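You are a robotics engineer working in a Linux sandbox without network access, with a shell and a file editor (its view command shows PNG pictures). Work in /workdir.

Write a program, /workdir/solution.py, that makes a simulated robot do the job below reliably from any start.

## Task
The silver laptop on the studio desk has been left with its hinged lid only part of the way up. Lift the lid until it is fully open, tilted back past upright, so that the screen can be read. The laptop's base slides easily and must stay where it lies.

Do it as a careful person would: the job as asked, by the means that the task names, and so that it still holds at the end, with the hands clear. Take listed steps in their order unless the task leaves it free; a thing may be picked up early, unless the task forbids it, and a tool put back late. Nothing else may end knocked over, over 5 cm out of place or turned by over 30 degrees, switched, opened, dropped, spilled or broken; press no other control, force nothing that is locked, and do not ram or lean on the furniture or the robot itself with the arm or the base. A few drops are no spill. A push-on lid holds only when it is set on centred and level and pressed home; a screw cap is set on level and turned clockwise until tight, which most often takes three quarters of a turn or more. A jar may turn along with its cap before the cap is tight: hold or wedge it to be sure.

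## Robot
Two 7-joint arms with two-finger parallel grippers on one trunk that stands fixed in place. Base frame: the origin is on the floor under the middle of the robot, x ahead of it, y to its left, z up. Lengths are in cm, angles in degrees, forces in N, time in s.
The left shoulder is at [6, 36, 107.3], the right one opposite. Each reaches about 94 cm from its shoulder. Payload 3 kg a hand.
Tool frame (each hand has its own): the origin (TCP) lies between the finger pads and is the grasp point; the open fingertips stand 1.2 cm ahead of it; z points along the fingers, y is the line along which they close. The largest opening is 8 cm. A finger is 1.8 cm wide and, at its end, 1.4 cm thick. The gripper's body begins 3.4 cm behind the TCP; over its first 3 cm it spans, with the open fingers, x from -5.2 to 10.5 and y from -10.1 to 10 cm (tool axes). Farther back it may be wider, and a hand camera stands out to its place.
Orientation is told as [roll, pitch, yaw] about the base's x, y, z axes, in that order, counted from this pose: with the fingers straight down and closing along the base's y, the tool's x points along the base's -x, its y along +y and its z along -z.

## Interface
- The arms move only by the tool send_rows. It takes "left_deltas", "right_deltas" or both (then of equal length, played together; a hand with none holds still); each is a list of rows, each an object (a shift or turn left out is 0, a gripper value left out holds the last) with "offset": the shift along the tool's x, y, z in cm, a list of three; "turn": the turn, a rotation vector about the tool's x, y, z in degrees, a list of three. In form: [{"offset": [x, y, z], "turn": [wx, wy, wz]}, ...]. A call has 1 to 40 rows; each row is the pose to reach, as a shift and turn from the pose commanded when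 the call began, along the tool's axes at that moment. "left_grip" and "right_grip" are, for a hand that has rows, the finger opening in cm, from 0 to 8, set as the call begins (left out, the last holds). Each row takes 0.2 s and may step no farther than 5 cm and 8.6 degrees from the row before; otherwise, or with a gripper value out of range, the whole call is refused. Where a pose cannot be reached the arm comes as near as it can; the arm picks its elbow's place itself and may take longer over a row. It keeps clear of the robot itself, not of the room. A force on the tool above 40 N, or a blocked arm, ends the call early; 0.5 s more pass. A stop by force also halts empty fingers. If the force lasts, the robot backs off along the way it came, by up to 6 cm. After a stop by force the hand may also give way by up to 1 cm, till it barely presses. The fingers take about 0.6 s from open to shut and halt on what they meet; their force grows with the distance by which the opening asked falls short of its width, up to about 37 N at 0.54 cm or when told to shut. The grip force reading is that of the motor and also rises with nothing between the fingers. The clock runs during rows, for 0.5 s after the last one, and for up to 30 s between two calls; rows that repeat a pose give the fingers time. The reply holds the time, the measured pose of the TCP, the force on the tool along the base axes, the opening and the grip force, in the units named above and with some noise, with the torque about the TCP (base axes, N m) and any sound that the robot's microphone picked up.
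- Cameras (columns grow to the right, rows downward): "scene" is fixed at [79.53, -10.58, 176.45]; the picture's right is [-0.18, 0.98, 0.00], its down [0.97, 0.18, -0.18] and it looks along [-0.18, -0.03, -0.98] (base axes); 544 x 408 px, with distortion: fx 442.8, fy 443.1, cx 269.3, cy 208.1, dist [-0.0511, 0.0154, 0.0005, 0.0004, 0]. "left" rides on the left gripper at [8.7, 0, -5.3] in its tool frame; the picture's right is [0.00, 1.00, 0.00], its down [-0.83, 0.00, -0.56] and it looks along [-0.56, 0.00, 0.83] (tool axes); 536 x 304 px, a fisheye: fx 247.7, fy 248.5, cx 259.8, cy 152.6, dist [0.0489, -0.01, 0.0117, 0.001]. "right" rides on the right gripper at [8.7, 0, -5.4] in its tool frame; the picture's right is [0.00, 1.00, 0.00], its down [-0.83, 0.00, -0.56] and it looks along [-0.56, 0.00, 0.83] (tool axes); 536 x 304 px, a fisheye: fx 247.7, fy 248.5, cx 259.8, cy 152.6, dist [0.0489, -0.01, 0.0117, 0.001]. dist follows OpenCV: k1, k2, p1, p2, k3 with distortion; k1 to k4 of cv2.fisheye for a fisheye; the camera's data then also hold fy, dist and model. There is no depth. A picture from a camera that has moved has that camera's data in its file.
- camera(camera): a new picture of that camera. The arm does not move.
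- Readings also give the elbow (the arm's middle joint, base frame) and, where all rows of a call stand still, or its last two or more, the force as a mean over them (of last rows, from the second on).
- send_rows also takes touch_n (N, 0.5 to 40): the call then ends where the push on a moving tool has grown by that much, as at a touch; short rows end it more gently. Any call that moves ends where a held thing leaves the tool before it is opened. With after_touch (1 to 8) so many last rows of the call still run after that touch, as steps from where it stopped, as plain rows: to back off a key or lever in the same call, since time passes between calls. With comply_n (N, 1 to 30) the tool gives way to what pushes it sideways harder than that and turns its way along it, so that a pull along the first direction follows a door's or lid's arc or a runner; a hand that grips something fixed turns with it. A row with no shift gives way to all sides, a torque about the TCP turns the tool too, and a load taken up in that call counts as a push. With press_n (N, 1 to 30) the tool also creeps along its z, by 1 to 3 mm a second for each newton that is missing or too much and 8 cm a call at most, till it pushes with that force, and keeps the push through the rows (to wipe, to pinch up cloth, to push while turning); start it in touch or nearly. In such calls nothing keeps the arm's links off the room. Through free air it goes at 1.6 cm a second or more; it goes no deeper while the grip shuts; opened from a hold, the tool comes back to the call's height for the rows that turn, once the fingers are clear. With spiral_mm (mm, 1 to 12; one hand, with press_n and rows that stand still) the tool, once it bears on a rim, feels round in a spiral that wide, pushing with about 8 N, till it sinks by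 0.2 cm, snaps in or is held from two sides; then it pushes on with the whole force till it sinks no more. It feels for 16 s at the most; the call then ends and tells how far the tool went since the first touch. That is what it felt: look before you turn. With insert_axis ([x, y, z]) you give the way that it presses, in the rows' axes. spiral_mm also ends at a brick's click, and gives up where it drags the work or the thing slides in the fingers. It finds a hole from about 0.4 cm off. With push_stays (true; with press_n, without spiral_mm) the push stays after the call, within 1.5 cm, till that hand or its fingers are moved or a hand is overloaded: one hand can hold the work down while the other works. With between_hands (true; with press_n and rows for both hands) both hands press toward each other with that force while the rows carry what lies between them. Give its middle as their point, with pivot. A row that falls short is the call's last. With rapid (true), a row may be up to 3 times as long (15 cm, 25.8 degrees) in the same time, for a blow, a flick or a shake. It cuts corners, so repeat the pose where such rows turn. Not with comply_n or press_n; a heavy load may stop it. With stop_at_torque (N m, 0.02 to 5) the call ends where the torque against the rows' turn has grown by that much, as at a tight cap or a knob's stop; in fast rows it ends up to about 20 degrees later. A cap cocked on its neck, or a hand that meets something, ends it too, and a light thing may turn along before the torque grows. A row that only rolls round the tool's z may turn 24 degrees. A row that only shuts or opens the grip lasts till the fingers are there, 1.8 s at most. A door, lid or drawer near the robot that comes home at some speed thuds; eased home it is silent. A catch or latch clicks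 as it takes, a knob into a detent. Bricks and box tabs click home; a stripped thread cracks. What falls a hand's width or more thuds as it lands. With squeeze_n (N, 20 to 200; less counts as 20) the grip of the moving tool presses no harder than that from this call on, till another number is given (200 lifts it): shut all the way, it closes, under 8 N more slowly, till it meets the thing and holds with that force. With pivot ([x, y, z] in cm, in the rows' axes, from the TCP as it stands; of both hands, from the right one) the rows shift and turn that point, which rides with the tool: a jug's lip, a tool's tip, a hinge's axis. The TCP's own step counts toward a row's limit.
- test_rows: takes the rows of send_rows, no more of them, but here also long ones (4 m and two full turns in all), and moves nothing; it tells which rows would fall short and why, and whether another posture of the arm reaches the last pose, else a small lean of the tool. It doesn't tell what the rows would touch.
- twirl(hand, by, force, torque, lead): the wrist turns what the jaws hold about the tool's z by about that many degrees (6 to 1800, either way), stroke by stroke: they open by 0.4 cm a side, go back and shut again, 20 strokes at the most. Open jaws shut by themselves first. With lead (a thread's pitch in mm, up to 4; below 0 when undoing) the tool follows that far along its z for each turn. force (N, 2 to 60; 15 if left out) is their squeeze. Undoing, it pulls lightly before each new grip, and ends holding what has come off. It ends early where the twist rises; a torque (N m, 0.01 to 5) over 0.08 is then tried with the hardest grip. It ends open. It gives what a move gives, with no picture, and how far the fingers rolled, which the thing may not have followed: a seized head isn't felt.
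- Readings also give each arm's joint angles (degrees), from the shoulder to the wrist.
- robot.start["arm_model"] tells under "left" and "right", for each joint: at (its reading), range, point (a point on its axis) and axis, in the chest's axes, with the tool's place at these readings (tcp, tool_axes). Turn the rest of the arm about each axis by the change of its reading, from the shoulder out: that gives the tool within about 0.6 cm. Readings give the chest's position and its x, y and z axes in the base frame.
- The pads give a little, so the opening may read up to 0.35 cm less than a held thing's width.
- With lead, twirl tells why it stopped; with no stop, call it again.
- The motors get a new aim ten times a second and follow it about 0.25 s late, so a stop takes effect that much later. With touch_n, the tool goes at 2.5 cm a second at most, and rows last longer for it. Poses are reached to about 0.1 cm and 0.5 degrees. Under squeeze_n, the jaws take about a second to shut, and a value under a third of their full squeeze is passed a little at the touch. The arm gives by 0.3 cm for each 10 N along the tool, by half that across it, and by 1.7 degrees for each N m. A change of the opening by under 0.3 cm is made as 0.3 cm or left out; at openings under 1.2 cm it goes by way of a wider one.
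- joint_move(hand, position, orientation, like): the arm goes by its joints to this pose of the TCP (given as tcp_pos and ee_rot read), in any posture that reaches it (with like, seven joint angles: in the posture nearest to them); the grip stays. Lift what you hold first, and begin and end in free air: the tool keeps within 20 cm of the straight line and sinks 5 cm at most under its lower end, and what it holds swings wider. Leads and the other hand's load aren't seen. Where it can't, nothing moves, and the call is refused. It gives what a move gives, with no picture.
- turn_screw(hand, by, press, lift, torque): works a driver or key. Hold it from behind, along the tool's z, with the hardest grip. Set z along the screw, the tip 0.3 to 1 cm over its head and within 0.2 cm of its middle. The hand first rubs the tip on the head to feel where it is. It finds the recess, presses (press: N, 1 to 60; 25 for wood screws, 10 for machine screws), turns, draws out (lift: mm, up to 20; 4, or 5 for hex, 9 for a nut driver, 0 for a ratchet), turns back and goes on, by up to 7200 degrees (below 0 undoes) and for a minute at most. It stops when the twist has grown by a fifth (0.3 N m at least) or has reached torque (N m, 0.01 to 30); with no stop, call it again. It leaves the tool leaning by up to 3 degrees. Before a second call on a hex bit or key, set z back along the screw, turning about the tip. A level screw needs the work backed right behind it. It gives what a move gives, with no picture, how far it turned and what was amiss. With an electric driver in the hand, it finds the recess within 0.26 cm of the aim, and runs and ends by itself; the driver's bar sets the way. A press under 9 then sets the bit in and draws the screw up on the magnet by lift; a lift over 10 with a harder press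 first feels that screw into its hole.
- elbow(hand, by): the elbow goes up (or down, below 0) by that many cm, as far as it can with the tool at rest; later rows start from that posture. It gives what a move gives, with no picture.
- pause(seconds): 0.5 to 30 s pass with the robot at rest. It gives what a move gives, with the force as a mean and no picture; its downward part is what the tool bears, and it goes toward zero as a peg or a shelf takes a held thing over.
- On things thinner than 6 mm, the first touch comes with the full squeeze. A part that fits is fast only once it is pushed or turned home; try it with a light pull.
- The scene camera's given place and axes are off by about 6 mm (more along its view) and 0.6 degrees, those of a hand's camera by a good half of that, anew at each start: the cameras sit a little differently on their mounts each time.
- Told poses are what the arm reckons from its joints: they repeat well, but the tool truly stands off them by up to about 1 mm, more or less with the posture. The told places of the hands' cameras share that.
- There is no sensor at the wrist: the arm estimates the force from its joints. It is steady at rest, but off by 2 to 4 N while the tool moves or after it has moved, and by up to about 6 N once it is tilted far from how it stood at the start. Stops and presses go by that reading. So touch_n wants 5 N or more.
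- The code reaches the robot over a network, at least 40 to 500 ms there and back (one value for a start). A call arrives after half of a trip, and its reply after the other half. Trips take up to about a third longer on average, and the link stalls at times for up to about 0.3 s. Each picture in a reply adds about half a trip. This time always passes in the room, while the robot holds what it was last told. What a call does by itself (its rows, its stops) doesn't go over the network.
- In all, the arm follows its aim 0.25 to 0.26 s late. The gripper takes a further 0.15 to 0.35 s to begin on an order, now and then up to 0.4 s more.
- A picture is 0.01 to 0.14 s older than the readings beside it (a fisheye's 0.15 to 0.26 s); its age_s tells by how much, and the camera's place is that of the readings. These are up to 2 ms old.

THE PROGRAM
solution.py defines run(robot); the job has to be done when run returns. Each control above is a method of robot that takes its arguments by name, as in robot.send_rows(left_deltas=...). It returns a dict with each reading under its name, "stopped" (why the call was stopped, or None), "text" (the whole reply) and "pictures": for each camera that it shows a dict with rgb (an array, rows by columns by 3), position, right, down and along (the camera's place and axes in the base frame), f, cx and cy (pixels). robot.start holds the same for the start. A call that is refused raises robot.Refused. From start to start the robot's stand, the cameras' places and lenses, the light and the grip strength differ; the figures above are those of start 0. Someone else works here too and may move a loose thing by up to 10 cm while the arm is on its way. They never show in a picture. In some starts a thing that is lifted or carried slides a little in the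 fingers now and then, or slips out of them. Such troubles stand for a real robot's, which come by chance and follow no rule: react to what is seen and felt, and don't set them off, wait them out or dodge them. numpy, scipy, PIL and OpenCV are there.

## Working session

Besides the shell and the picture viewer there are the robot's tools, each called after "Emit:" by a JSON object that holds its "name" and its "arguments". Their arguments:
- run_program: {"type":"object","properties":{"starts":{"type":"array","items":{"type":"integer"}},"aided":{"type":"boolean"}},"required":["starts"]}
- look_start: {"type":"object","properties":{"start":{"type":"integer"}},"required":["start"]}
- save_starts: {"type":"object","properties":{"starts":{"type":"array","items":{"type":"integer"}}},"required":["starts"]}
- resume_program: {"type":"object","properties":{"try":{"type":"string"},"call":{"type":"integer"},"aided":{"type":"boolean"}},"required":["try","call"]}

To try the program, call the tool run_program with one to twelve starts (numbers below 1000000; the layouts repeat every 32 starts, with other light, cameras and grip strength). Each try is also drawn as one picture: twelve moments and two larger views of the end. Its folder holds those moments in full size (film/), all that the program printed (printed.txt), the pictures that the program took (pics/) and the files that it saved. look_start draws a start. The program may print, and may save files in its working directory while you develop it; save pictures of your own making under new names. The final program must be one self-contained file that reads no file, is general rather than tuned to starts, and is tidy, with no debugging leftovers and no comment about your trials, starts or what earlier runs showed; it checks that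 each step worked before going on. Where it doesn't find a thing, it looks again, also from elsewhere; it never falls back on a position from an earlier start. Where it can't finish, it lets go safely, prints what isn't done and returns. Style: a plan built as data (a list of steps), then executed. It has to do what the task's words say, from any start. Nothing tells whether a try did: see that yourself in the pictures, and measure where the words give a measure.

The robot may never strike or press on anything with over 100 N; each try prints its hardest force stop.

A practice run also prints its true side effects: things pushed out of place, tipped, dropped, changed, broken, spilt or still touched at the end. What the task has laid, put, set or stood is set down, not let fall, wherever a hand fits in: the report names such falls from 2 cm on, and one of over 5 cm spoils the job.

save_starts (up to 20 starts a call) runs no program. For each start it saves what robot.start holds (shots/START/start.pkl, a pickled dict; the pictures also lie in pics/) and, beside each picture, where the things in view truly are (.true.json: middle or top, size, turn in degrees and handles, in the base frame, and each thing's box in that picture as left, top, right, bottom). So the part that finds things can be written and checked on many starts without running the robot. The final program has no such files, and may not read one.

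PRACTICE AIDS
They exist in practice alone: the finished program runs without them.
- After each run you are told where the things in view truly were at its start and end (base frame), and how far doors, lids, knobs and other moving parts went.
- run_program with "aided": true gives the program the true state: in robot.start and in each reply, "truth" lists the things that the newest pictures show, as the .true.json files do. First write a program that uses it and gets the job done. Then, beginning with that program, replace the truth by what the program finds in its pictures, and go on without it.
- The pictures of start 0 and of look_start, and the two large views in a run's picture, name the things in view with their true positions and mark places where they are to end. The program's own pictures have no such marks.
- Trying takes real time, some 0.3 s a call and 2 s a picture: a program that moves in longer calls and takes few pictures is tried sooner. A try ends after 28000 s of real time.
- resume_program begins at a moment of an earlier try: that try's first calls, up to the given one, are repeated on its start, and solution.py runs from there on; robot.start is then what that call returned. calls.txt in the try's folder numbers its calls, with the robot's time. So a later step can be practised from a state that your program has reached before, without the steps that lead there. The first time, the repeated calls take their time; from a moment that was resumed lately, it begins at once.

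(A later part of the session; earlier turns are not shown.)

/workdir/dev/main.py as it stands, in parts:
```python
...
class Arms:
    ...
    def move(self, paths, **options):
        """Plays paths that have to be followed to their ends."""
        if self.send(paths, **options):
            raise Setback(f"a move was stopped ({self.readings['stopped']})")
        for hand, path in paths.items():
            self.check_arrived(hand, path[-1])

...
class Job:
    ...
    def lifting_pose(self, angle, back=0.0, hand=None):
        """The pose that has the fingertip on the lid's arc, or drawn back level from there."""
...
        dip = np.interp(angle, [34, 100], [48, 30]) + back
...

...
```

```bash
cd /workdir; sed -n 1,80p dev/main.py; echo ...; sed -n '/^# -* the job/,$p' dev/main.py
```

```text
"""Opens the laptop's lid all the way and leaves its base where it lies.

A model of two hinged slabs is fitted to the pictures. One hand slips its shut fingers under
the lid and carries it along its arc. As soon as the lid leaves room, the other hand holds the
palm rest down, and the lid is eased on until the hinge's stop is felt.
Lengths are in cm, angles in degrees and forces in N.
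"""
import itertools
from typing import NamedTuple

import cv2
import numpy as np
from scipy.ndimage import map_coordinates
from scipy.optimize import least_squares
from scipy.spatial.transform import Rotation

# The laptop as two slabs (low and high corner). Their frame sits on the middle of the hinge:
# x to the back, y along the hinge, z up. The lid's slab is given as it lies when shut.
BASE, LID = 0, 1
SLABS = np.array([[[-21.25, -15.5, -1.4], [0.25, 15.5, -0.4]],
                  [[-21.25, -15.5, -0.3], [0.25, 15.5, 0.3]]])

# Where the hinge is looked for: the part of a desk top that lies before the robot.
SEARCH_BOX = np.array([[60, -40, 68], [105, 40, 88]])
SEARCH_YAWS = range(-36, 37, 6)
SEARCH_ANGLES = range(15, 136, 8)
LID_RANGE = (10, 145)           # a fit with the lid outside these angles is a mistake

# How far a camera may sit from its told place and axes.
MOUNT_ERROR = {"scene": (0.7, 0.6), "left": (0.35, 0.35), "right": (0.35, 0.35)}
FINGER_SLOPE = 0.26             # farther down in its picture a hand camera sees its own fingers
GOOD_FIT, LEAST_FIT = 0.8, 0.6  # shares of the silhouette that agree with the pictures

SIDE = {"right": -1, "left": 1}
CAMERAS = ("scene", *SIDE)
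REACH = 93.5
ELBOW_UP = [0, 20, 0, 120, 0, 0, 0]     # joint angles with no roll in the upper arm or the forearm
MAX_ROWS = 40
FINGERS_DOWN = np.diag([-1.0, 1.0, -1.0])
PRESSING_CORNER = np.array([0.9, 0.0, 1.2])
LIFTING_CORNER = np.array([-0.9, 0.0, 1.2])

# Places of a hand, as (position, dip of the fingers, inward turn), told for the left hand.
SURVEYS = (((48, 26, 118), 80, 20), ((56, 16, 120), 70, 5), ((46, 36, 114), 70, 35))  # base frame
LOOKOUT = ((-29, 22, 34), 67, 22)                                                     # laptop frame
BEFORE_PALM_REST = ((-25, 11, 10), 70, 10)
ON_PALM_REST = ((-18.3, 8, -0.4), 70, 10)

LIFT_RADIUS = 19.5          # from the hinge to the lifting fingertip
LIFT_OFFSET = 12            # from the lid's middle toward the lifting arm
LIFT_INWARD = 20            # the lifting hand points on along its arm
HOOK_GAP = 7                # the fingers go in this many degrees under the lid
ROOMY_ANGLE = 50            # from here on a hand fits on the palm rest
OPEN_ANGLE = 100            # a stop counts as the hinge's only beyond this angle
WIDEST_ANGLE = 126
HOLD_FORCE = 20
LIGHT_PUSH, FIRM_PUSH = 6, 10  # the hinge's own friction may feel like the first, never like the second
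ATTEMPTS = 5


class Setback(Exception):
    """A step did not work out."""


def turn_about(axes, degrees):
    return Rotation.from_euler(axes, degrees, degrees=True).as_matrix()


class Laptop(NamedTuple):
    """The middle of the hinge, the turn of the base and the angle of the lid."""
    x: float
    y: float
    z: float
    yaw: float
    angle: float

    @property
    def hinge(self):
        return np.array(self[:3])

...
# ---------------------------------------------------------------- the job

class Job:
    """What is known of the laptop, and the steps of the plan. Each step checks its own result."""

    def __init__(self, robot):
        self.arms = Arms(robot)
        self.laptop = None      # as last measured with the hands off it
        self.home = None        # as it lay when it was first touched
        self.lifter = self.holder = None
        self.held_at = None     # where the holding hand bears on the base
        self.stop = None        # the angle at which the hinge's stop was felt
        self.engaged = set()    # the hands that are at the laptop

    def lifting_pose(self, angle, back=0.0, hand=None):
        """The pose that has the fingertip on the lid's arc, or drawn back level from there."""
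        tip = turn_about("y", angle) @ [-LIFT_RADIUS, LIFT_OFFSET, 0] - [back, 0, 0]
        dip = np.interp(angle, [34, 100], [48, 30]) + back
        return hand_pose(hand or self.lifter, tip, dip, LIFT_INWARD, self.laptop, LIFTING_CORNER)

    def finger_angle(self):
        """The angle on the lid's arc at which the lifting fingertip stands."""
        position, axes = self.arms.pose(self.lifter)
        x, _, z = (position + axes @ LIFTING_CORNER - self.laptop.hinge) @ self.laptop.frames[BASE]
        return np.degrees(np.arctan2(z, -x))

    def push(self, end, pace, force):
        """Follows the arc toward an angle, as far as one call goes. Returns whether the lid resisted."""
        angles = np.arange(self.finger_angle() + pace, end + pace, pace)[:MAX_ROWS]
        path = [self.lifting_pose(angle) for angle in angles]
        resisted = self.arms.send({self.lifter: path}, touch_n=force)
        if not resisted:
            self.arms.check_arrived(self.lifter, path[-1])
        return resisted

    def carry(self, end):
        """Takes the lid to about an angle. It goes on after a jolt, but not against a block."""
        while (angle := self.finger_angle()) < end - 3:
            self.push(end, 1.2, FIRM_PUSH)
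            if self.finger_angle() < angle + 1:
                raise Setback(f"the lid does not give at {angle:.0f} degrees")

    def check_held(self):
        if np.linalg.norm(self.arms.pose(self.holder)[0] - self.held_at) > 0.8:
            raise Setback("the base is moving under the holding hand")

    def look(self, cameras=CAMERAS, expected=None):
        """Measures the laptop from where the hands are, with a second set of pictures if need be."""
        for _ in range(2):
            laptop = locate(self.arms.pictures(cameras), expected or self.laptop)
            if laptop:
                return laptop
        raise Setback("the pictures do not show the laptop clearly")

    def find(self):
        for survey in (None, *SURVEYS):
            if survey:
                self.arms.move({hand: [hand_pose(hand, *survey)] for hand in SIDE}, rest=2)
            laptop = locate(self.arms.pictures(CAMERAS))
            if laptop:
                self.laptop = laptop
                return
        raise Setback("no view shows the laptop")

    def measure(self):
        for _ in range(3):
            self.arms.move({hand: [hand_pose(hand, *LOOKOUT, self.laptop)] for hand in SIDE}, rest=2)
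            before, self.laptop = self.laptop, self.look()
            if self.laptop.lies_near(before, 3, 8):
                return
        raise Setback("the laptop does not lie still")

    def share_out(self):
        """The right arm lifts, unless the end of the arc is too far for it and nearer to the left."""
        def stretch(hand):
            farthest, _ = self.lifting_pose(OPEN_ANGLE + 12, hand=hand)
            return max(np.linalg.norm(farthest - self.arms.shoulder(hand)), REACH)

        self.lifter, self.holder = sorted(SIDE, key=stretch)

    def approach(self):
        before_lid = self.lifting_pose(self.laptop.angle - HOOK_GAP, back=10)
        self.engaged.add(self.lifter)
        self.arms.swing(self.lifter, before_lid)
        self.arms.move({self.lifter: [before_lid]}, rest=4, **{f"{self.lifter}_grip": 0})
        seen = self.look()
        if not seen.lies_near(self.laptop, 0.9, 2) or abs(seen.angle - self.laptop.angle) > 3:
            raise Setback("the laptop is no longer where it was measured")

    def hook(self):
        self.home = self.home or self.laptop
        self.arms.move({self.lifter: [self.lifting_pose(self.laptop.angle - HOOK_GAP)]}, step=0.5, touch_n=8)

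    def lift(self):
        self.carry(ROOMY_ANGLE)
        expected = self.laptop._replace(angle=max(self.laptop.angle, self.finger_angle()))
        seen = self.look(("scene", self.holder), expected)
        if not seen.lies_near(self.laptop, 1.5, 4):
            raise Setback("the base has shifted")
        if abs(seen.angle - expected.angle) > 7:
            raise Setback(f"the lid stands at {seen.angle:.0f} degrees, not at {expected.angle:.0f}")

    def hold(self):
        hand, up = self.holder, np.array([0.0, 0.0, 1.0])
        spot, axes = hand_pose(hand, *ON_PALM_REST, self.laptop, PRESSING_CORNER)
        self.engaged.add(hand)
        way_in = [hand_pose(hand, *BEFORE_PALM_REST, self.laptop), (spot + 2 * up, axes)]
        self.arms.move({hand: way_in}, rest=2, **{f"{hand}_grip": 8})
        unloaded = self.arms.force(hand)[2]
        if not self.arms.send({hand: [(spot - 1.5 * up, axes)]}, step=0.14, touch_n=6):
            raise Setback("the palm rest was not felt")
        self.arms.send({hand: [self.arms.pose(hand)]}, rest=8, press_n=HOLD_FORCE, push_stays=True,
                       insert_axis=(-up @ axes).tolist())
        self.arms.check_arrived(hand, (spot, axes))
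        if self.arms.force(hand)[2] - unloaded < HOLD_FORCE / 2:
            raise Setback("the hand does not bear on the palm rest")
        self.held_at, _ = self.arms.pose(hand)

    def tilt_back(self):
        self.carry(OPEN_ANGLE)
        self.check_held()

    def push_to_stop(self):
        """Goes on slowly until the lid resists a light push and then a short, firm one as well."""
        for _ in range(8):
            if self.finger_angle() > WIDEST_ANGLE - 1:
                break
            at_stop = (self.push(WIDEST_ANGLE, 0.33, LIGHT_PUSH)
                       and self.push(self.finger_angle() + 3, 0.2, FIRM_PUSH))
            self.check_held()
            if at_stop:
                self.stop = self.finger_angle()
                return
        raise Setback("the hinge's stop was not felt")

    def withdraw(self):
        """Takes the lifting fingers off the lid, then the holding hand off the base, then both away."""
        if self.lifter in self.engaged:
            back = self.laptop.frames[BASE] @ [-10, 0, 0]
            self.arms.send({self.lifter: [self.arms.shifted(self.lifter, back)]}, step=1.5)
        if self.holder in self.engaged:
            self.arms.send({self.holder: [self.arms.shifted(self.holder, [0, 0, 1.5])]}, step=0.15)
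            self.arms.send({self.holder: [hand_pose(self.holder, *BEFORE_PALM_REST, self.laptop)]}, step=2)
        for hand in (self.holder, self.lifter):
            if hand in self.engaged:
                self.arms.swing(hand, hand_pose(hand, *LOOKOUT, self.laptop))
                self.engaged.remove(hand)

    def verify(self):
        self.laptop = self.look(expected=self.laptop._replace(angle=self.stop))
        if self.laptop.angle < max(OPEN_ANGLE, self.stop - 5):
            raise Setback(f"the lid stands at only {self.laptop.angle:.0f} degrees")

    def report(self):
        print(f"The lid is open to its stop, at {self.laptop.angle:.0f} degrees.")
        shift = np.linalg.norm((self.laptop.hinge - self.home.hinge)[:2])
        turn = abs(self.laptop.yaw - self.home.yaw)
        kept = "The base stayed in place" if shift < 2 and turn < 5 else "Not done: keeping the base in place"
        print(f"{kept} (measured shift {shift:.1f} cm, turn {turn:.1f} degrees).")


PLAN = [
    ("find the laptop", Job.find),
    ("measure it from close by", Job.measure),
    ("choose the lifting and the holding hand", Job.share_out),
    ("bring the shut fingers before the lid", Job.approach),
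    ("slip the fingertips under the lid", Job.hook),
    ("lift the lid clear of the palm rest", Job.lift),
    ("hold the base down", Job.hold),
    ("tilt the lid back past upright", Job.tilt_back),
    ("ease the lid on to its stop", Job.push_to_stop),
    ("take the hands away", Job.withdraw),
    ("see that the lid stays open", Job.verify),
]


def run(robot):
    job = Job(robot)
    for _ in range(ATTEMPTS):
        try:
            for name, step in PLAN:
                step(job)
        except (Setback, robot.Refused) as trouble:
            print(f"Could not {name}: {trouble}.")
        else:
            job.report()
            return
        try:
            job.withdraw()
        except (Setback, robot.Refused) as trouble:
            print(f"Could not take the hands away: {trouble}.")
            break
    print("Not done: the lid is not known to be fully open.")
```

```bash
cd /workdir; python3 - <<'EOF'
s=open('dev/main.py').read()
def rep(a,b):
    global s
    assert s.count(a)==1,(s.count(a),a)
    s=s.replace(a,b)
a=s.index('SIDE = {"right"'); b=s.index('class Setback')
s=s[:a]+'''# The robot.
SIDE = {"right": -1, "left": 1}
CAMERAS = ("scene", *SIDE)
REACH = 93.5
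MAX_ROWS = 40
ELBOW_UP = [0, 20, 0, 120, 0, 0, 0]           # joint angles without roll in the upper arm or the forearm
FINGERS_DOWN = np.diag([-1.0, 1.0, -1.0])     # the tool's axes at zero roll, pitch and yaw
PRESSING_CORNER = np.array([0.9, 0.0, 1.2])   # the lower edge of the fingertips, in the tool frame
LIFTING_CORNER = np.array([-0.9, 0.0, 1.2])   # their upper edge

# Places of a hand, as (position, dip of the fingers, inward turn), told for the left hand.
# The surveys are in the robot's base frame, the others in the laptop's frame.
SURVEYS = (((48, 26, 118), 80, 20), ((56, 16, 120), 70, 5), ((46, 36, 114), 70, 35))
LOOKOUT = ((-29, 22, 34), 67, 22)
BEFORE_PALM_REST = ((-25, 11, 10), 70, 10)
ON_PALM_REST = ((-18.3, 8, -0.4), 70, 10)

# The lifting hand's way. It keeps the gripper's body clear of the lid's front edge.
LIFT_RADIUS = 19.5                  # from the hinge to the fingertip
LIFT_OFFSET = 12                    # from the lid's middle toward the lifting arm
LIFT_INWARD = 20                    # the hand points on along its arm
LIFT_DIPS = ((35, 100), (48, 30))   # angles on the arc, and the dip of the fingers there
HOOK_GAP = 7                        # the fingers go in this many degrees under the lid
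ROOMY_ANGLE = 50                    # from here on a hand fits on the palm rest
OPEN_ANGLE = 100                    # a stop counts as the hinge's only beyond this angle
WIDEST_ANGLE = 126                  # the stop is not felt for beyond this one

HOLD_FORCE = 20
LIGHT_PUSH, FIRM_PUSH = 6, 10       # the first finds the hinge's stop, the second confirms it
ATTEMPTS = 5


'''+s[b:]
rep('np.interp(angle, [34, 100], [48, 30])','np.interp(angle, *LIFT_DIPS)')
rep('# the stop is not felt for beyond this one','# the search for the stop ends here')
rep('''        self.home = self.home or self.laptop
        self.arms.move({self.lifter: [self.lifting_pose(self.laptop.angle - HOOK_GAP)]}, step=0.5, touch_n=8)
''','''        self.home = self.home or self.laptop
        under_lid = self.lifting_pose(self.laptop.angle - HOOK_GAP)
        self.arms.move({self.lifter: [under_lid]}, step=0.5, touch_n=8)
''')
rep('''        self.home = None        # as it lay when it was first touched''','''        self.home = None        # as it lay when the fingers first went in''')
open('dev/main.py','w').write(s)
EOF
cp dev/main.py solution.py; python3 -c "import solution"; python3 -m pyflakes solution.py 2>&1 | head; awk 'length>110' solution.py; wc -l solution.py
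```

```text
python3.13: No module named pyflakes
551 solution.py
```

Emit:
{"name": "run_program", "arguments": {"starts": [1041,2082,3123,4164,5205,6246,7287,8328,9369,10410,11451,12492]}}

```text
start 1041: the program ran to its end; ended at 66 s after 32 calls; force stops 0; side effects: none; picture: runs/019_start1041/film.png
truly, at the start (base frame, cm): laptop lid middle [78.9, 3.0, 83.3], turned to 34.0 degrees (shut 0.0, open 110.0)
truly, at the end (base frame, cm): laptop lid middle [91.1, 2.8, 87.2], turned to 110.0 degrees (shut 0.0, open 110.0); computer mouse middle [80.5, 35.5, 77.3], turned -125.0 degrees; laptop middle [77.0, 3.0, 76.5], turned -91.0 degrees
truly, parts that move: laptop lid turns from 0 (shut) to 110 (open) degrees: 34 at the start, 34 to 110 on the way, 110 at the end; equaliser air knob turns from 0 (shut) to 270 (open) degrees: 135 at the start, 135 to 135 on the way, 135 at the end; equaliser bite knob turns from 0 (shut) to 270 (open) degrees: 135 at the start, 135 to 135 on the way, 135 at the end; equaliser body knob turns from 0 (shut) to 270 (open) degrees: 135 at the start, 135 to 135 on the way, 135 at the end; equaliser bass knob turns from 0 (shut) to 270 (open) degrees: 135 at the start, 135 to 135 on the way, 135 at the end; compressor makeup knob turns from 0 (shut) to 270 (open) degrees: 0 at the start, 0 to 0 on the way, 0 at the end; compressor attack dial turns from 0 (shut) to 180 (open) degrees: 0 at the start, 0 to 0 on the way, 0 at the end; compressor ratio dial turns from 0 (shut) to 180 (open) degrees: 0 at the start, 0 to 0 on the way, 0 at the end
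The lid is open to its stop, at 110 degrees.
The base stayed in place (measured shift 0.3 cm, turn 1.1 degrees).

start 2082: the program ran to its end; ended at 61 s after 30 calls; force stops 0; side effects: none; picture: runs/019_start2082/film.png
truly, at the start (base frame, cm): laptop lid middle [78.9, -2.0, 83.3], turned to 34.0 degrees (shut 0.0, open 110.0); computer mouse middle [80.5, 30.5, 77.3], turned -125.0 degrees
truly, at the end (base frame, cm): laptop lid middle [91.1, -2.2, 87.2], turned to 110.0 degrees (shut 0.0, open 110.0); computer mouse middle [80.5, 30.5, 77.3], turned -125.0 degrees; laptop middle [77.0, -2.0, 76.5], turned -91.0 degrees
truly, parts that move: laptop lid turns from 0 (shut) to 110 (open) degrees: 34 at the start, 34 to 110 on the way, 110 at the end; equaliser air knob turns from 0 (shut) to 270 (open) degrees: 135 at the start, 135 to 135 on the way, 135 at the end; equaliser bite knob turns from 0 (shut) to 270 (open) degrees: 135 at the start, 135 to 135 on the way, 135 at the end; equaliser body knob turns from 0 (shut) to 270 (open) degrees: 135 at the start, 135 to 135 on the way, 135 at the end; equaliser bass knob turns from 0 (shut) to 270 (open) degrees: 135 at the start, 135 to 135 on the way, 135 at the end; compressor makeup knob turns from 0 (shut) to 270 (open) degrees: 0 at the start, 0 to 0 on the way, 0 at the end; compressor attack dial turns from 0 (shut) to 180 (open) degrees: 0 at the start, 0 to 0 on the way, 0 at the end; compressor ratio dial turns from 0 (shut) to 180 (open) degrees: 0 at the start, 0 to 0 on the way, 0 at the end
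The lid is open to its stop, at 110 degrees.
The base stayed in place (measured shift 0.3 cm, turn 0.9 degrees).

start 3123: the program ran to its end; ended at 65 s after 30 calls; force stops 0; side effects: none; picture: runs/019_start3123/film.png
truly, at the start (base frame, cm): laptop lid middle [78.9, 3.0, 83.3], turned to 34.0 degrees (shut 0.0, open 110.0)
truly, at the end (base frame, cm): laptop lid middle [91.1, 2.7, 87.2], turned to 110.0 degrees (shut 0.0, open 110.0); computer mouse middle [80.5, 35.5, 77.3], turned -125.0 degrees; laptop middle [77.0, 2.9, 76.5], turned -91.0 degrees
truly, parts that move: laptop lid turns from 0 (shut) to 110 (open) degrees: 34 at the start, 34 to 110 on the way, 110 at the end; equaliser air knob turns from 0 (shut) to 270 (open) degrees: 135 at the start, 135 to 135 on the way, 135 at the end; equaliser bite knob turns from 0 (shut) to 270 (open) degrees: 135 at the start, 135 to 135 on the way, 135 at the end; equaliser body knob turns from 0 (shut) to 270 (open) degrees: 135 at the start, 135 to 135 on the way, 135 at the end; equaliser bass knob turns from 0 (shut) to 270 (open) degrees: 135 at the start, 135 to 135 on the way, 135 at the end; compressor makeup knob turns from 0 (shut) to 270 (open) degrees: 0 at the start, 0 to 0 on the way, 0 at the end; compressor attack dial turns from 0 (shut) to 180 (open) degrees: 0 at the start, 0 to 0 on the way, 0 at the end; compressor ratio dial turns from 0 (shut) to 180 (open) degrees: 0 at the start, 0 to 0 on the way, 0 at the end
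The lid is open to its stop, at 110 degrees.
The base stayed in place (measured shift 0.4 cm, turn 1.0 degrees).

start 4164: the program ran to its end; ended at 67 s after 30 calls; force stops 0; side effects: none; picture: runs/019_start4164/film.png
truly, at the start (base frame, cm): laptop lid middle [78.9, 3.0, 83.3], turned to 34.0 degrees (shut 0.0, open 110.0)
truly, at the end (base frame, cm): laptop lid middle [91.1, 2.8, 87.2], turned to 110.0 degrees (shut 0.0, open 110.0); computer mouse middle [80.5, 35.5, 77.3], turned -125.0 degrees; laptop middle [77.0, 3.0, 76.5], turned -91.0 degrees
truly, parts that move: laptop lid turns from 0 (shut) to 110 (open) degrees: 34 at the start, 34 to 110 on the way, 110 at the end; equaliser air knob turns from 0 (shut) to 270 (open) degrees: 135 at the start, 135 to 135 on the way, 135 at the end; equaliser bite knob turns from 0 (shut) to 270 (open) degrees: 135 at the start, 135 to 135 on the way, 135 at the end; equaliser body knob turns from 0 (shut) to 270 (open) degrees: 135 at the start, 135 to 135 on the way, 135 at the end; equaliser bass knob turns from 0 (shut) to 270 (open) degrees: 135 at the start, 135 to 135 on the way, 135 at the end; compressor makeup knob turns from 0 (shut) to 270 (open) degrees: 0 at the start, 0 to 0 on the way, 0 at the end; compressor attack dial turns from 0 (shut) to 180 (open) degrees: 0 at the start, 0 to 0 on the way, 0 at the end; compressor ratio dial turns from 0 (shut) to 180 (open) degrees: 0 at the start, 0 to 0 on the way, 0 at the end
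The lid is open to its stop, at 110 degrees.
The base stayed in place (measured shift 0.2 cm, turn 0.9 degrees).

start 5205: the program ran to its end; ended at 66 s after 30 calls; force stops 0; side effects: none; picture: runs/019_start5205/film.png
truly, at the start (base frame, cm): laptop lid middle [78.9, 3.0, 83.3], turned to 34.0 degrees (shut 0.0, open 110.0)
truly, at the end (base frame, cm): laptop lid middle [91.1, 2.6, 87.2], turned to 110.0 degrees (shut 0.0, open 110.0); computer mouse middle [80.5, 35.5, 77.3], turned -125.0 degrees; laptop middle [77.0, 2.9, 76.5], turned -91.0 degrees
truly, parts that move: laptop lid turns from 0 (shut) to 110 (open) degrees: 34 at the start, 34 to 110 on the way, 110 at the end; equaliser air knob turns from 0 (shut) to 270 (open) degrees: 135 at the start, 135 to 135 on the way, 135 at the end; equaliser bite knob turns from 0 (shut) to 270 (open) degrees: 135 at the start, 135 to 135 on the way, 135 at the end; equaliser body knob turns from 0 (shut) to 270 (open) degrees: 135 at the start, 135 to 135 on the way, 135 at the end; equaliser bass knob turns from 0 (shut) to 270 (open) degrees: 135 at the start, 135 to 135 on the way, 135 at the end; compressor makeup knob turns from 0 (shut) to 270 (open) degrees: 0 at the start, 0 to 0 on the way, 0 at the end; compressor attack dial turns from 0 (shut) to 180 (open) degrees: 0 at the start, 0 to 0 on the way, 0 at the end; compressor ratio dial turns from 0 (shut) to 180 (open) degrees: 0 at the start, 0 to 0 on the way, 0 at the end
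The lid is open to its stop, at 110 degrees.
The base stayed in place (measured shift 0.4 cm, turn 1.1 degrees).

start 6246: the program ran to its end; ended at 71 s after 30 calls; force stops 0; side effects: none; picture: runs/019_start6246/film.png
truly, at the start (base frame, cm): laptop lid middle [73.9, -2.0, 83.3], turned to 34.0 degrees (shut 0.0, open 110.0)
truly, at the end (base frame, cm): laptop lid middle [86.1, -2.2, 87.2], turned to 110.0 degrees (shut 0.0, open 110.0); computer mouse middle [75.5, 30.5, 77.3], turned -125.0 degrees
truly, parts that move: laptop lid turns from 0 (shut) to 110 (open) degrees: 34 at the start, 34 to 110 on the way, 110 at the end; equaliser air knob turns from 0 (shut) to 270 (open) degrees: 135 at the start, 135 to 135 on the way, 135 at the end; equaliser bite knob turns from 0 (shut) to 270 (open) degrees: 135 at the start, 135 to 135 on the way, 135 at the end; equaliser body knob turns from 0 (shut) to 270 (open) degrees: 135 at the start, 135 to 135 on the way, 135 at the end; equaliser bass knob turns from 0 (shut) to 270 (open) degrees: 135 at the start, 135 to 135 on the way, 135 at the end; compressor makeup knob turns from 0 (shut) to 270 (open) degrees: 0 at the start, 0 to 0 on the way, 0 at the end; compressor attack dial turns from 0 (shut) to 180 (open) degrees: 0 at the start, 0 to 0 on the way, 0 at the end; compressor ratio dial turns from 0 (shut) to 180 (open) degrees: 0 at the start, 0 to 0 on the way, 0 at the end
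The lid is open to its stop, at 110 degrees.
The base stayed in place (measured shift 0.3 cm, turn 0.9 degrees).

start 7287: the program ran to its end; ended at 60 s after 30 calls; force stops 0; side effects: none; picture: runs/019_start7287/film.png
truly, at the start (base frame, cm): laptop lid middle [78.9, 3.0, 83.3], turned to 34.0 degrees (shut 0.0, open 110.0)
truly, at the end (base frame, cm): laptop lid middle [91.1, 2.7, 87.2], turned to 110.0 degrees (shut 0.0, open 110.0); computer mouse middle [80.5, 35.5, 77.3], turned -125.0 degrees; laptop middle [77.0, 3.0, 76.5], turned -91.0 degrees
truly, parts that move: laptop lid turns from 0 (shut) to 110 (open) degrees: 34 at the start, 34 to 110 on the way, 110 at the end; equaliser air knob turns from 0 (shut) to 270 (open) degrees: 135 at the start, 135 to 135 on the way, 135 at the end; equaliser bite knob turns from 0 (shut) to 270 (open) degrees: 135 at the start, 135 to 135 on the way, 135 at the end; equaliser body knob turns from 0 (shut) to 270 (open) degrees: 135 at the start, 135 to 135 on the way, 135 at the end; equaliser bass knob turns from 0 (shut) to 270 (open) degrees: 135 at the start, 135 to 135 on the way, 135 at the end; compressor makeup knob turns from 0 (shut) to 270 (open) degrees: 0 at the start, 0 to 0 on the way, 0 at the end; compressor attack dial turns from 0 (shut) to 180 (open) degrees: 0 at the start, 0 to 0 on the way, 0 at the end; compressor ratio dial turns from 0 (shut) to 180 (open) degrees: 0 at the start, 0 to 0 on the way, 0 at the end
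The lid is open to its stop, at 110 degrees.
The base stayed in place (measured shift 0.3 cm, turn 1.0 degrees).

start 8328: the program ran to its end; ended at 66 s after 30 calls; force stops 0; side effects: none; picture: runs/019_start8328/film.png
truly, at the start (base frame, cm): laptop lid middle [78.9, -2.0, 83.3], turned to 34.0 degrees (shut 0.0, open 110.0)
truly, at the end (base frame, cm): laptop lid middle [91.1, -2.3, 87.2], turned to 110.0 degrees (shut 0.0, open 110.0); computer mouse middle [80.5, 30.5, 77.3], turned -125.0 degrees; laptop middle [77.0, -2.0, 76.5], turned -91.0 degrees
truly, parts that move: laptop lid turns from 0 (shut) to 110 (open) degrees: 34 at the start, 34 to 110 on the way, 110 at the end; equaliser air knob turns from 0 (shut) to 270 (open) degrees: 135 at the start, 135 to 135 on the way, 135 at the end; equaliser bite knob turns from 0 (shut) to 270 (open) degrees: 135 at the start, 135 to 135 on the way, 135 at the end; equaliser body knob turns from 0 (shut) to 270 (open) degrees: 135 at the start, 135 to 135 on the way, 135 at the end; equaliser bass knob turns from 0 (shut) to 270 (open) degrees: 135 at the start, 135 to 135 on the way, 135 at the end; compressor makeup knob turns from 0 (shut) to 270 (open) degrees: 0 at the start, 0 to 0 on the way, 0 at the end; compressor attack dial turns from 0 (shut) to 180 (open) degrees: 0 at the start, 0 to 0 on the way, 0 at the end; compressor ratio dial turns from 0 (shut) to 180 (open) degrees: 0 at the start, 0 to 0 on the way, 0 at the end
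The lid is open to its stop, at 110 degrees.
The base stayed in place (measured shift 0.3 cm, turn 1.0 degrees).

start 9369: the program ran to its end; ended at 68 s after 30 calls; force stops 0; side effects: none; picture: runs/019_start9369/film.png
truly, at the start (base frame, cm): laptop lid middle [78.9, -2.0, 83.3], turned to 34.0 degrees (shut 0.0, open 110.0)
truly, at the end (base frame, cm): laptop lid middle [91.1, -2.3, 87.2], turned to 110.0 degrees (shut 0.0, open 110.0); computer mouse middle [80.5, 30.5, 77.3], turned -125.0 degrees; laptop middle [77.0, -2.0, 76.5], turned -91.0 degrees
truly, parts that move: laptop lid turns from 0 (shut) to 110 (open) degrees: 34 at the start, 34 to 110 on the way, 110 at the end; equaliser air knob turns from 0 (shut) to 270 (open) degrees: 135 at the start, 135 to 135 on the way, 135 at the end; equaliser bite knob turns from 0 (shut) to 270 (open) degrees: 135 at the start, 135 to 135 on the way, 135 at the end; equaliser body knob turns from 0 (shut) to 270 (open) degrees: 135 at the start, 135 to 135 on the way, 135 at the end; equaliser bass knob turns from 0 (shut) to 270 (open) degrees: 135 at the start, 135 to 135 on the way, 135 at the end; compressor makeup knob turns from 0 (shut) to 270 (open) degrees: 0 at the start, 0 to 0 on the way, 0 at the end; compressor attack dial turns from 0 (shut) to 180 (open) degrees: 0 at the start, 0 to 0 on the way, 0 at the end; compressor ratio dial turns from 0 (shut) to 180 (open) degrees: 0 at the start, 0 to 0 on the way, 0 at the end
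The lid is open to its stop, at 110 degrees.
The base stayed in place (measured shift 0.2 cm, turn 1.0 degrees).

start 10410: the program ran to its end; ended at 64 s after 30 calls; force stops 0; side effects: none; picture: runs/019_start10410/film.png
truly, at the start (base frame, cm): laptop lid middle [78.9, 3.0, 83.3], turned to 34.0 degrees (shut 0.0, open 110.0)
truly, at the end (base frame, cm): laptop lid middle [91.1, 2.7, 87.2], turned to 110.0 degrees (shut 0.0, open 110.0); computer mouse middle [80.5, 35.5, 77.3], turned -125.0 degrees; laptop middle [77.0, 3.0, 76.5], turned -91.0 degrees
truly, parts that move: laptop lid turns from 0 (shut) to 110 (open) degrees: 34 at the start, 34 to 110 on the way, 110 at the end; equaliser air knob turns from 0 (shut) to 270 (open) degrees: 135 at the start, 135 to 135 on the way, 135 at the end; equaliser bite knob turns from 0 (shut) to 270 (open) degrees: 135 at the start, 135 to 135 on the way, 135 at the end; equaliser body knob turns from 0 (shut) to 270 (open) degrees: 135 at the start, 135 to 135 on the way, 135 at the end; equaliser bass knob turns from 0 (shut) to 270 (open) degrees: 135 at the start, 135 to 135 on the way, 135 at the end; compressor makeup knob turns from 0 (shut) to 270 (open) degrees: 0 at the start, 0 to 0 on the way, 0 at the end; compressor attack dial turns from 0 (shut) to 180 (open) degrees: 0 at the start, 0 to 0 on the way, 0 at the end; compressor ratio dial turns from 0 (shut) to 180 (open) degrees: 0 at the start, 0 to 0 on the way, 0 at the end
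The lid is open to its stop, at 110 degrees.
The base stayed in place (measured shift 0.3 cm, turn 0.9 degrees).

start 11451: the program ran to its end; ended at 64 s after 30 calls; force stops 0; side effects: none; picture: runs/019_start11451/film.png
truly, at the start (base frame, cm): laptop lid middle [78.9, -2.0, 83.3], turned to 34.0 degrees (shut 0.0, open 110.0); computer mouse middle [80.5, 30.5, 77.3], turned -125.0 degrees; keyboard number pad plus key middle [83.5, 44.2, 77.0], slid to -0.0 (shut 0.0, open 0.2); keyboard number pad point key middle [83.5, 46.6, 77.0], slid to -0.0 (shut 0.0, open 0.2); keyboard number pad 3 key middle [85.8, 44.2, 77.0], slid to -0.0 (shut 0.0, open 0.2)
truly, at the end (base frame, cm): laptop lid middle [91.1, -2.3, 87.2], turned to 110.0 degrees (shut 0.0, open 110.0); computer mouse middle [80.5, 30.5, 77.3], turned -125.0 degrees; laptop middle [77.0, -2.0, 76.5], turned -91.0 degrees
truly, parts that move: laptop lid turns from 0 (shut) to 110 (open) degrees: 34 at the start, 34 to 110 on the way, 110 at the end; keyboard number pad plus key slides from 0 (shut) to 2 (open) mm: -0 at the start, -0 to -0 on the way, -0 at the end; keyboard number pad point key slides from 0 (shut) to 2 (open) mm: -0 at the start, -0 to -0 on the way, -0 at the end; keyboard number pad 3 key slides from 0 (shut) to 2 (open) mm: -0 at the start, -0 to -0 on the way, -0 at the end; equaliser air knob turns from 0 (shut) to 270 (open) degrees: 135 at the start, 135 to 135 on the way, 135 at the end; equaliser bite knob turns from 0 (shut) to 270 (open) degrees: 135 at the start, 135 to 135 on the way, 135 at the end; equaliser body knob turns from 0 (shut) to 270 (open) degrees: 135 at the start, 135 to 135 on the way, 135 at the end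; equaliser bass knob turns from 0 (shut) to 270 (open) degrees: 135 at the start, 135 to 135 on the way, 135 at the end
The lid is open to its stop, at 109 degrees.
The base stayed in place (measured shift 0.3 cm, turn 0.9 degrees).

start 12492: the program ran to its end; ended at 70 s after 30 calls; force stops 0; side effects: none; picture: runs/019_start12492/film.png
truly, at the start (base frame, cm): laptop lid middle [73.9, -2.0, 83.3], turned to 34.0 degrees (shut 0.0, open 110.0); laptop middle [72.2, -2.0, 76.6], turned -90.0 degrees; equaliser air knob middle [91.4, -18.8, 82.1], turned to 135.0 degrees (shut 0.0, open 270.0)
truly, at the end (base frame, cm): laptop lid middle [86.1, -2.2, 87.2], turned to 110.0 degrees (shut 0.0, open 110.0); computer mouse middle [75.5, 30.5, 77.3], turned -125.0 degrees; laptop middle [72.0, -2.0, 76.5], turned -91.0 degrees
truly, parts that move: laptop lid turns from 0 (shut) to 110 (open) degrees: 34 at the start, 34 to 110 on the way, 110 at the end; equaliser air knob turns from 0 (shut) to 270 (open) degrees: 135 at the start, 135 to 135 on the way, 135 at the end; equaliser bite knob turns from 0 (shut) to 270 (open) degrees: 135 at the start, 135 to 135 on the way, 135 at the end; equaliser body knob turns from 0 (shut) to 270 (open) degrees: 135 at the start, 135 to 135 on the way, 135 at the end; equaliser bass knob turns from 0 (shut) to 270 (open) degrees: 135 at the start, 135 to 135 on the way, 135 at the end; compressor makeup knob turns from 0 (shut) to 270 (open) degrees: 0 at the start, 0 to 0 on the way, 0 at the end; compressor attack dial turns from 0 (shut) to 180 (open) degrees: 0 at the start, 0 to 0 on the way, 0 at the end; compressor ratio dial turns from 0 (shut) to 180 (open) degrees: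 0 at the start, 0 to 0 on the way, 0 at the end
The lid is open to its stop, at 109 degrees.
The base stayed in place (measured shift 0.3 cm, turn 1.0 degrees).
```

```bash
cd /workdir; paste <(tail -18 runs/019_start1041/calls.txt) <(tail -16 runs/019_start3123/calls.txt); cmp solution.py dev/main.py && echo same
```

```text
15 23.0 s camera	15 23.4 s camera
16 23.3 s camera	16 23.7 s camera
17 27.1 s send_rows	17 27.7 s send_rows
18 30.5 s send_rows	18 31.3 s send_rows
19 32.9 s send_rows	19 33.9 s send_rows
20 41.6 s send_rows	20 42.6 s send_rows
21 44.2 s send_rows	21 49.2 s send_rows
22 47.9 s send_rows	22 51.4 s send_rows
23 51.5 s send_rows	23 54.3 s send_rows
24 53.8 s send_rows	24 57.2 s send_rows
25 56.1 s send_rows	25 59.1 s send_rows
26 59.0 s send_rows	26 61.1 s joint_move
27 60.9 s send_rows	27 64.4 s joint_move
28 62.8 s joint_move	28 64.6 s camera
29 65.4 s joint_move	29 64.9 s camera
30 65.6 s camera	30 65.2 s camera
31 65.8 s camera	
32 66.1 s camera	
same
```

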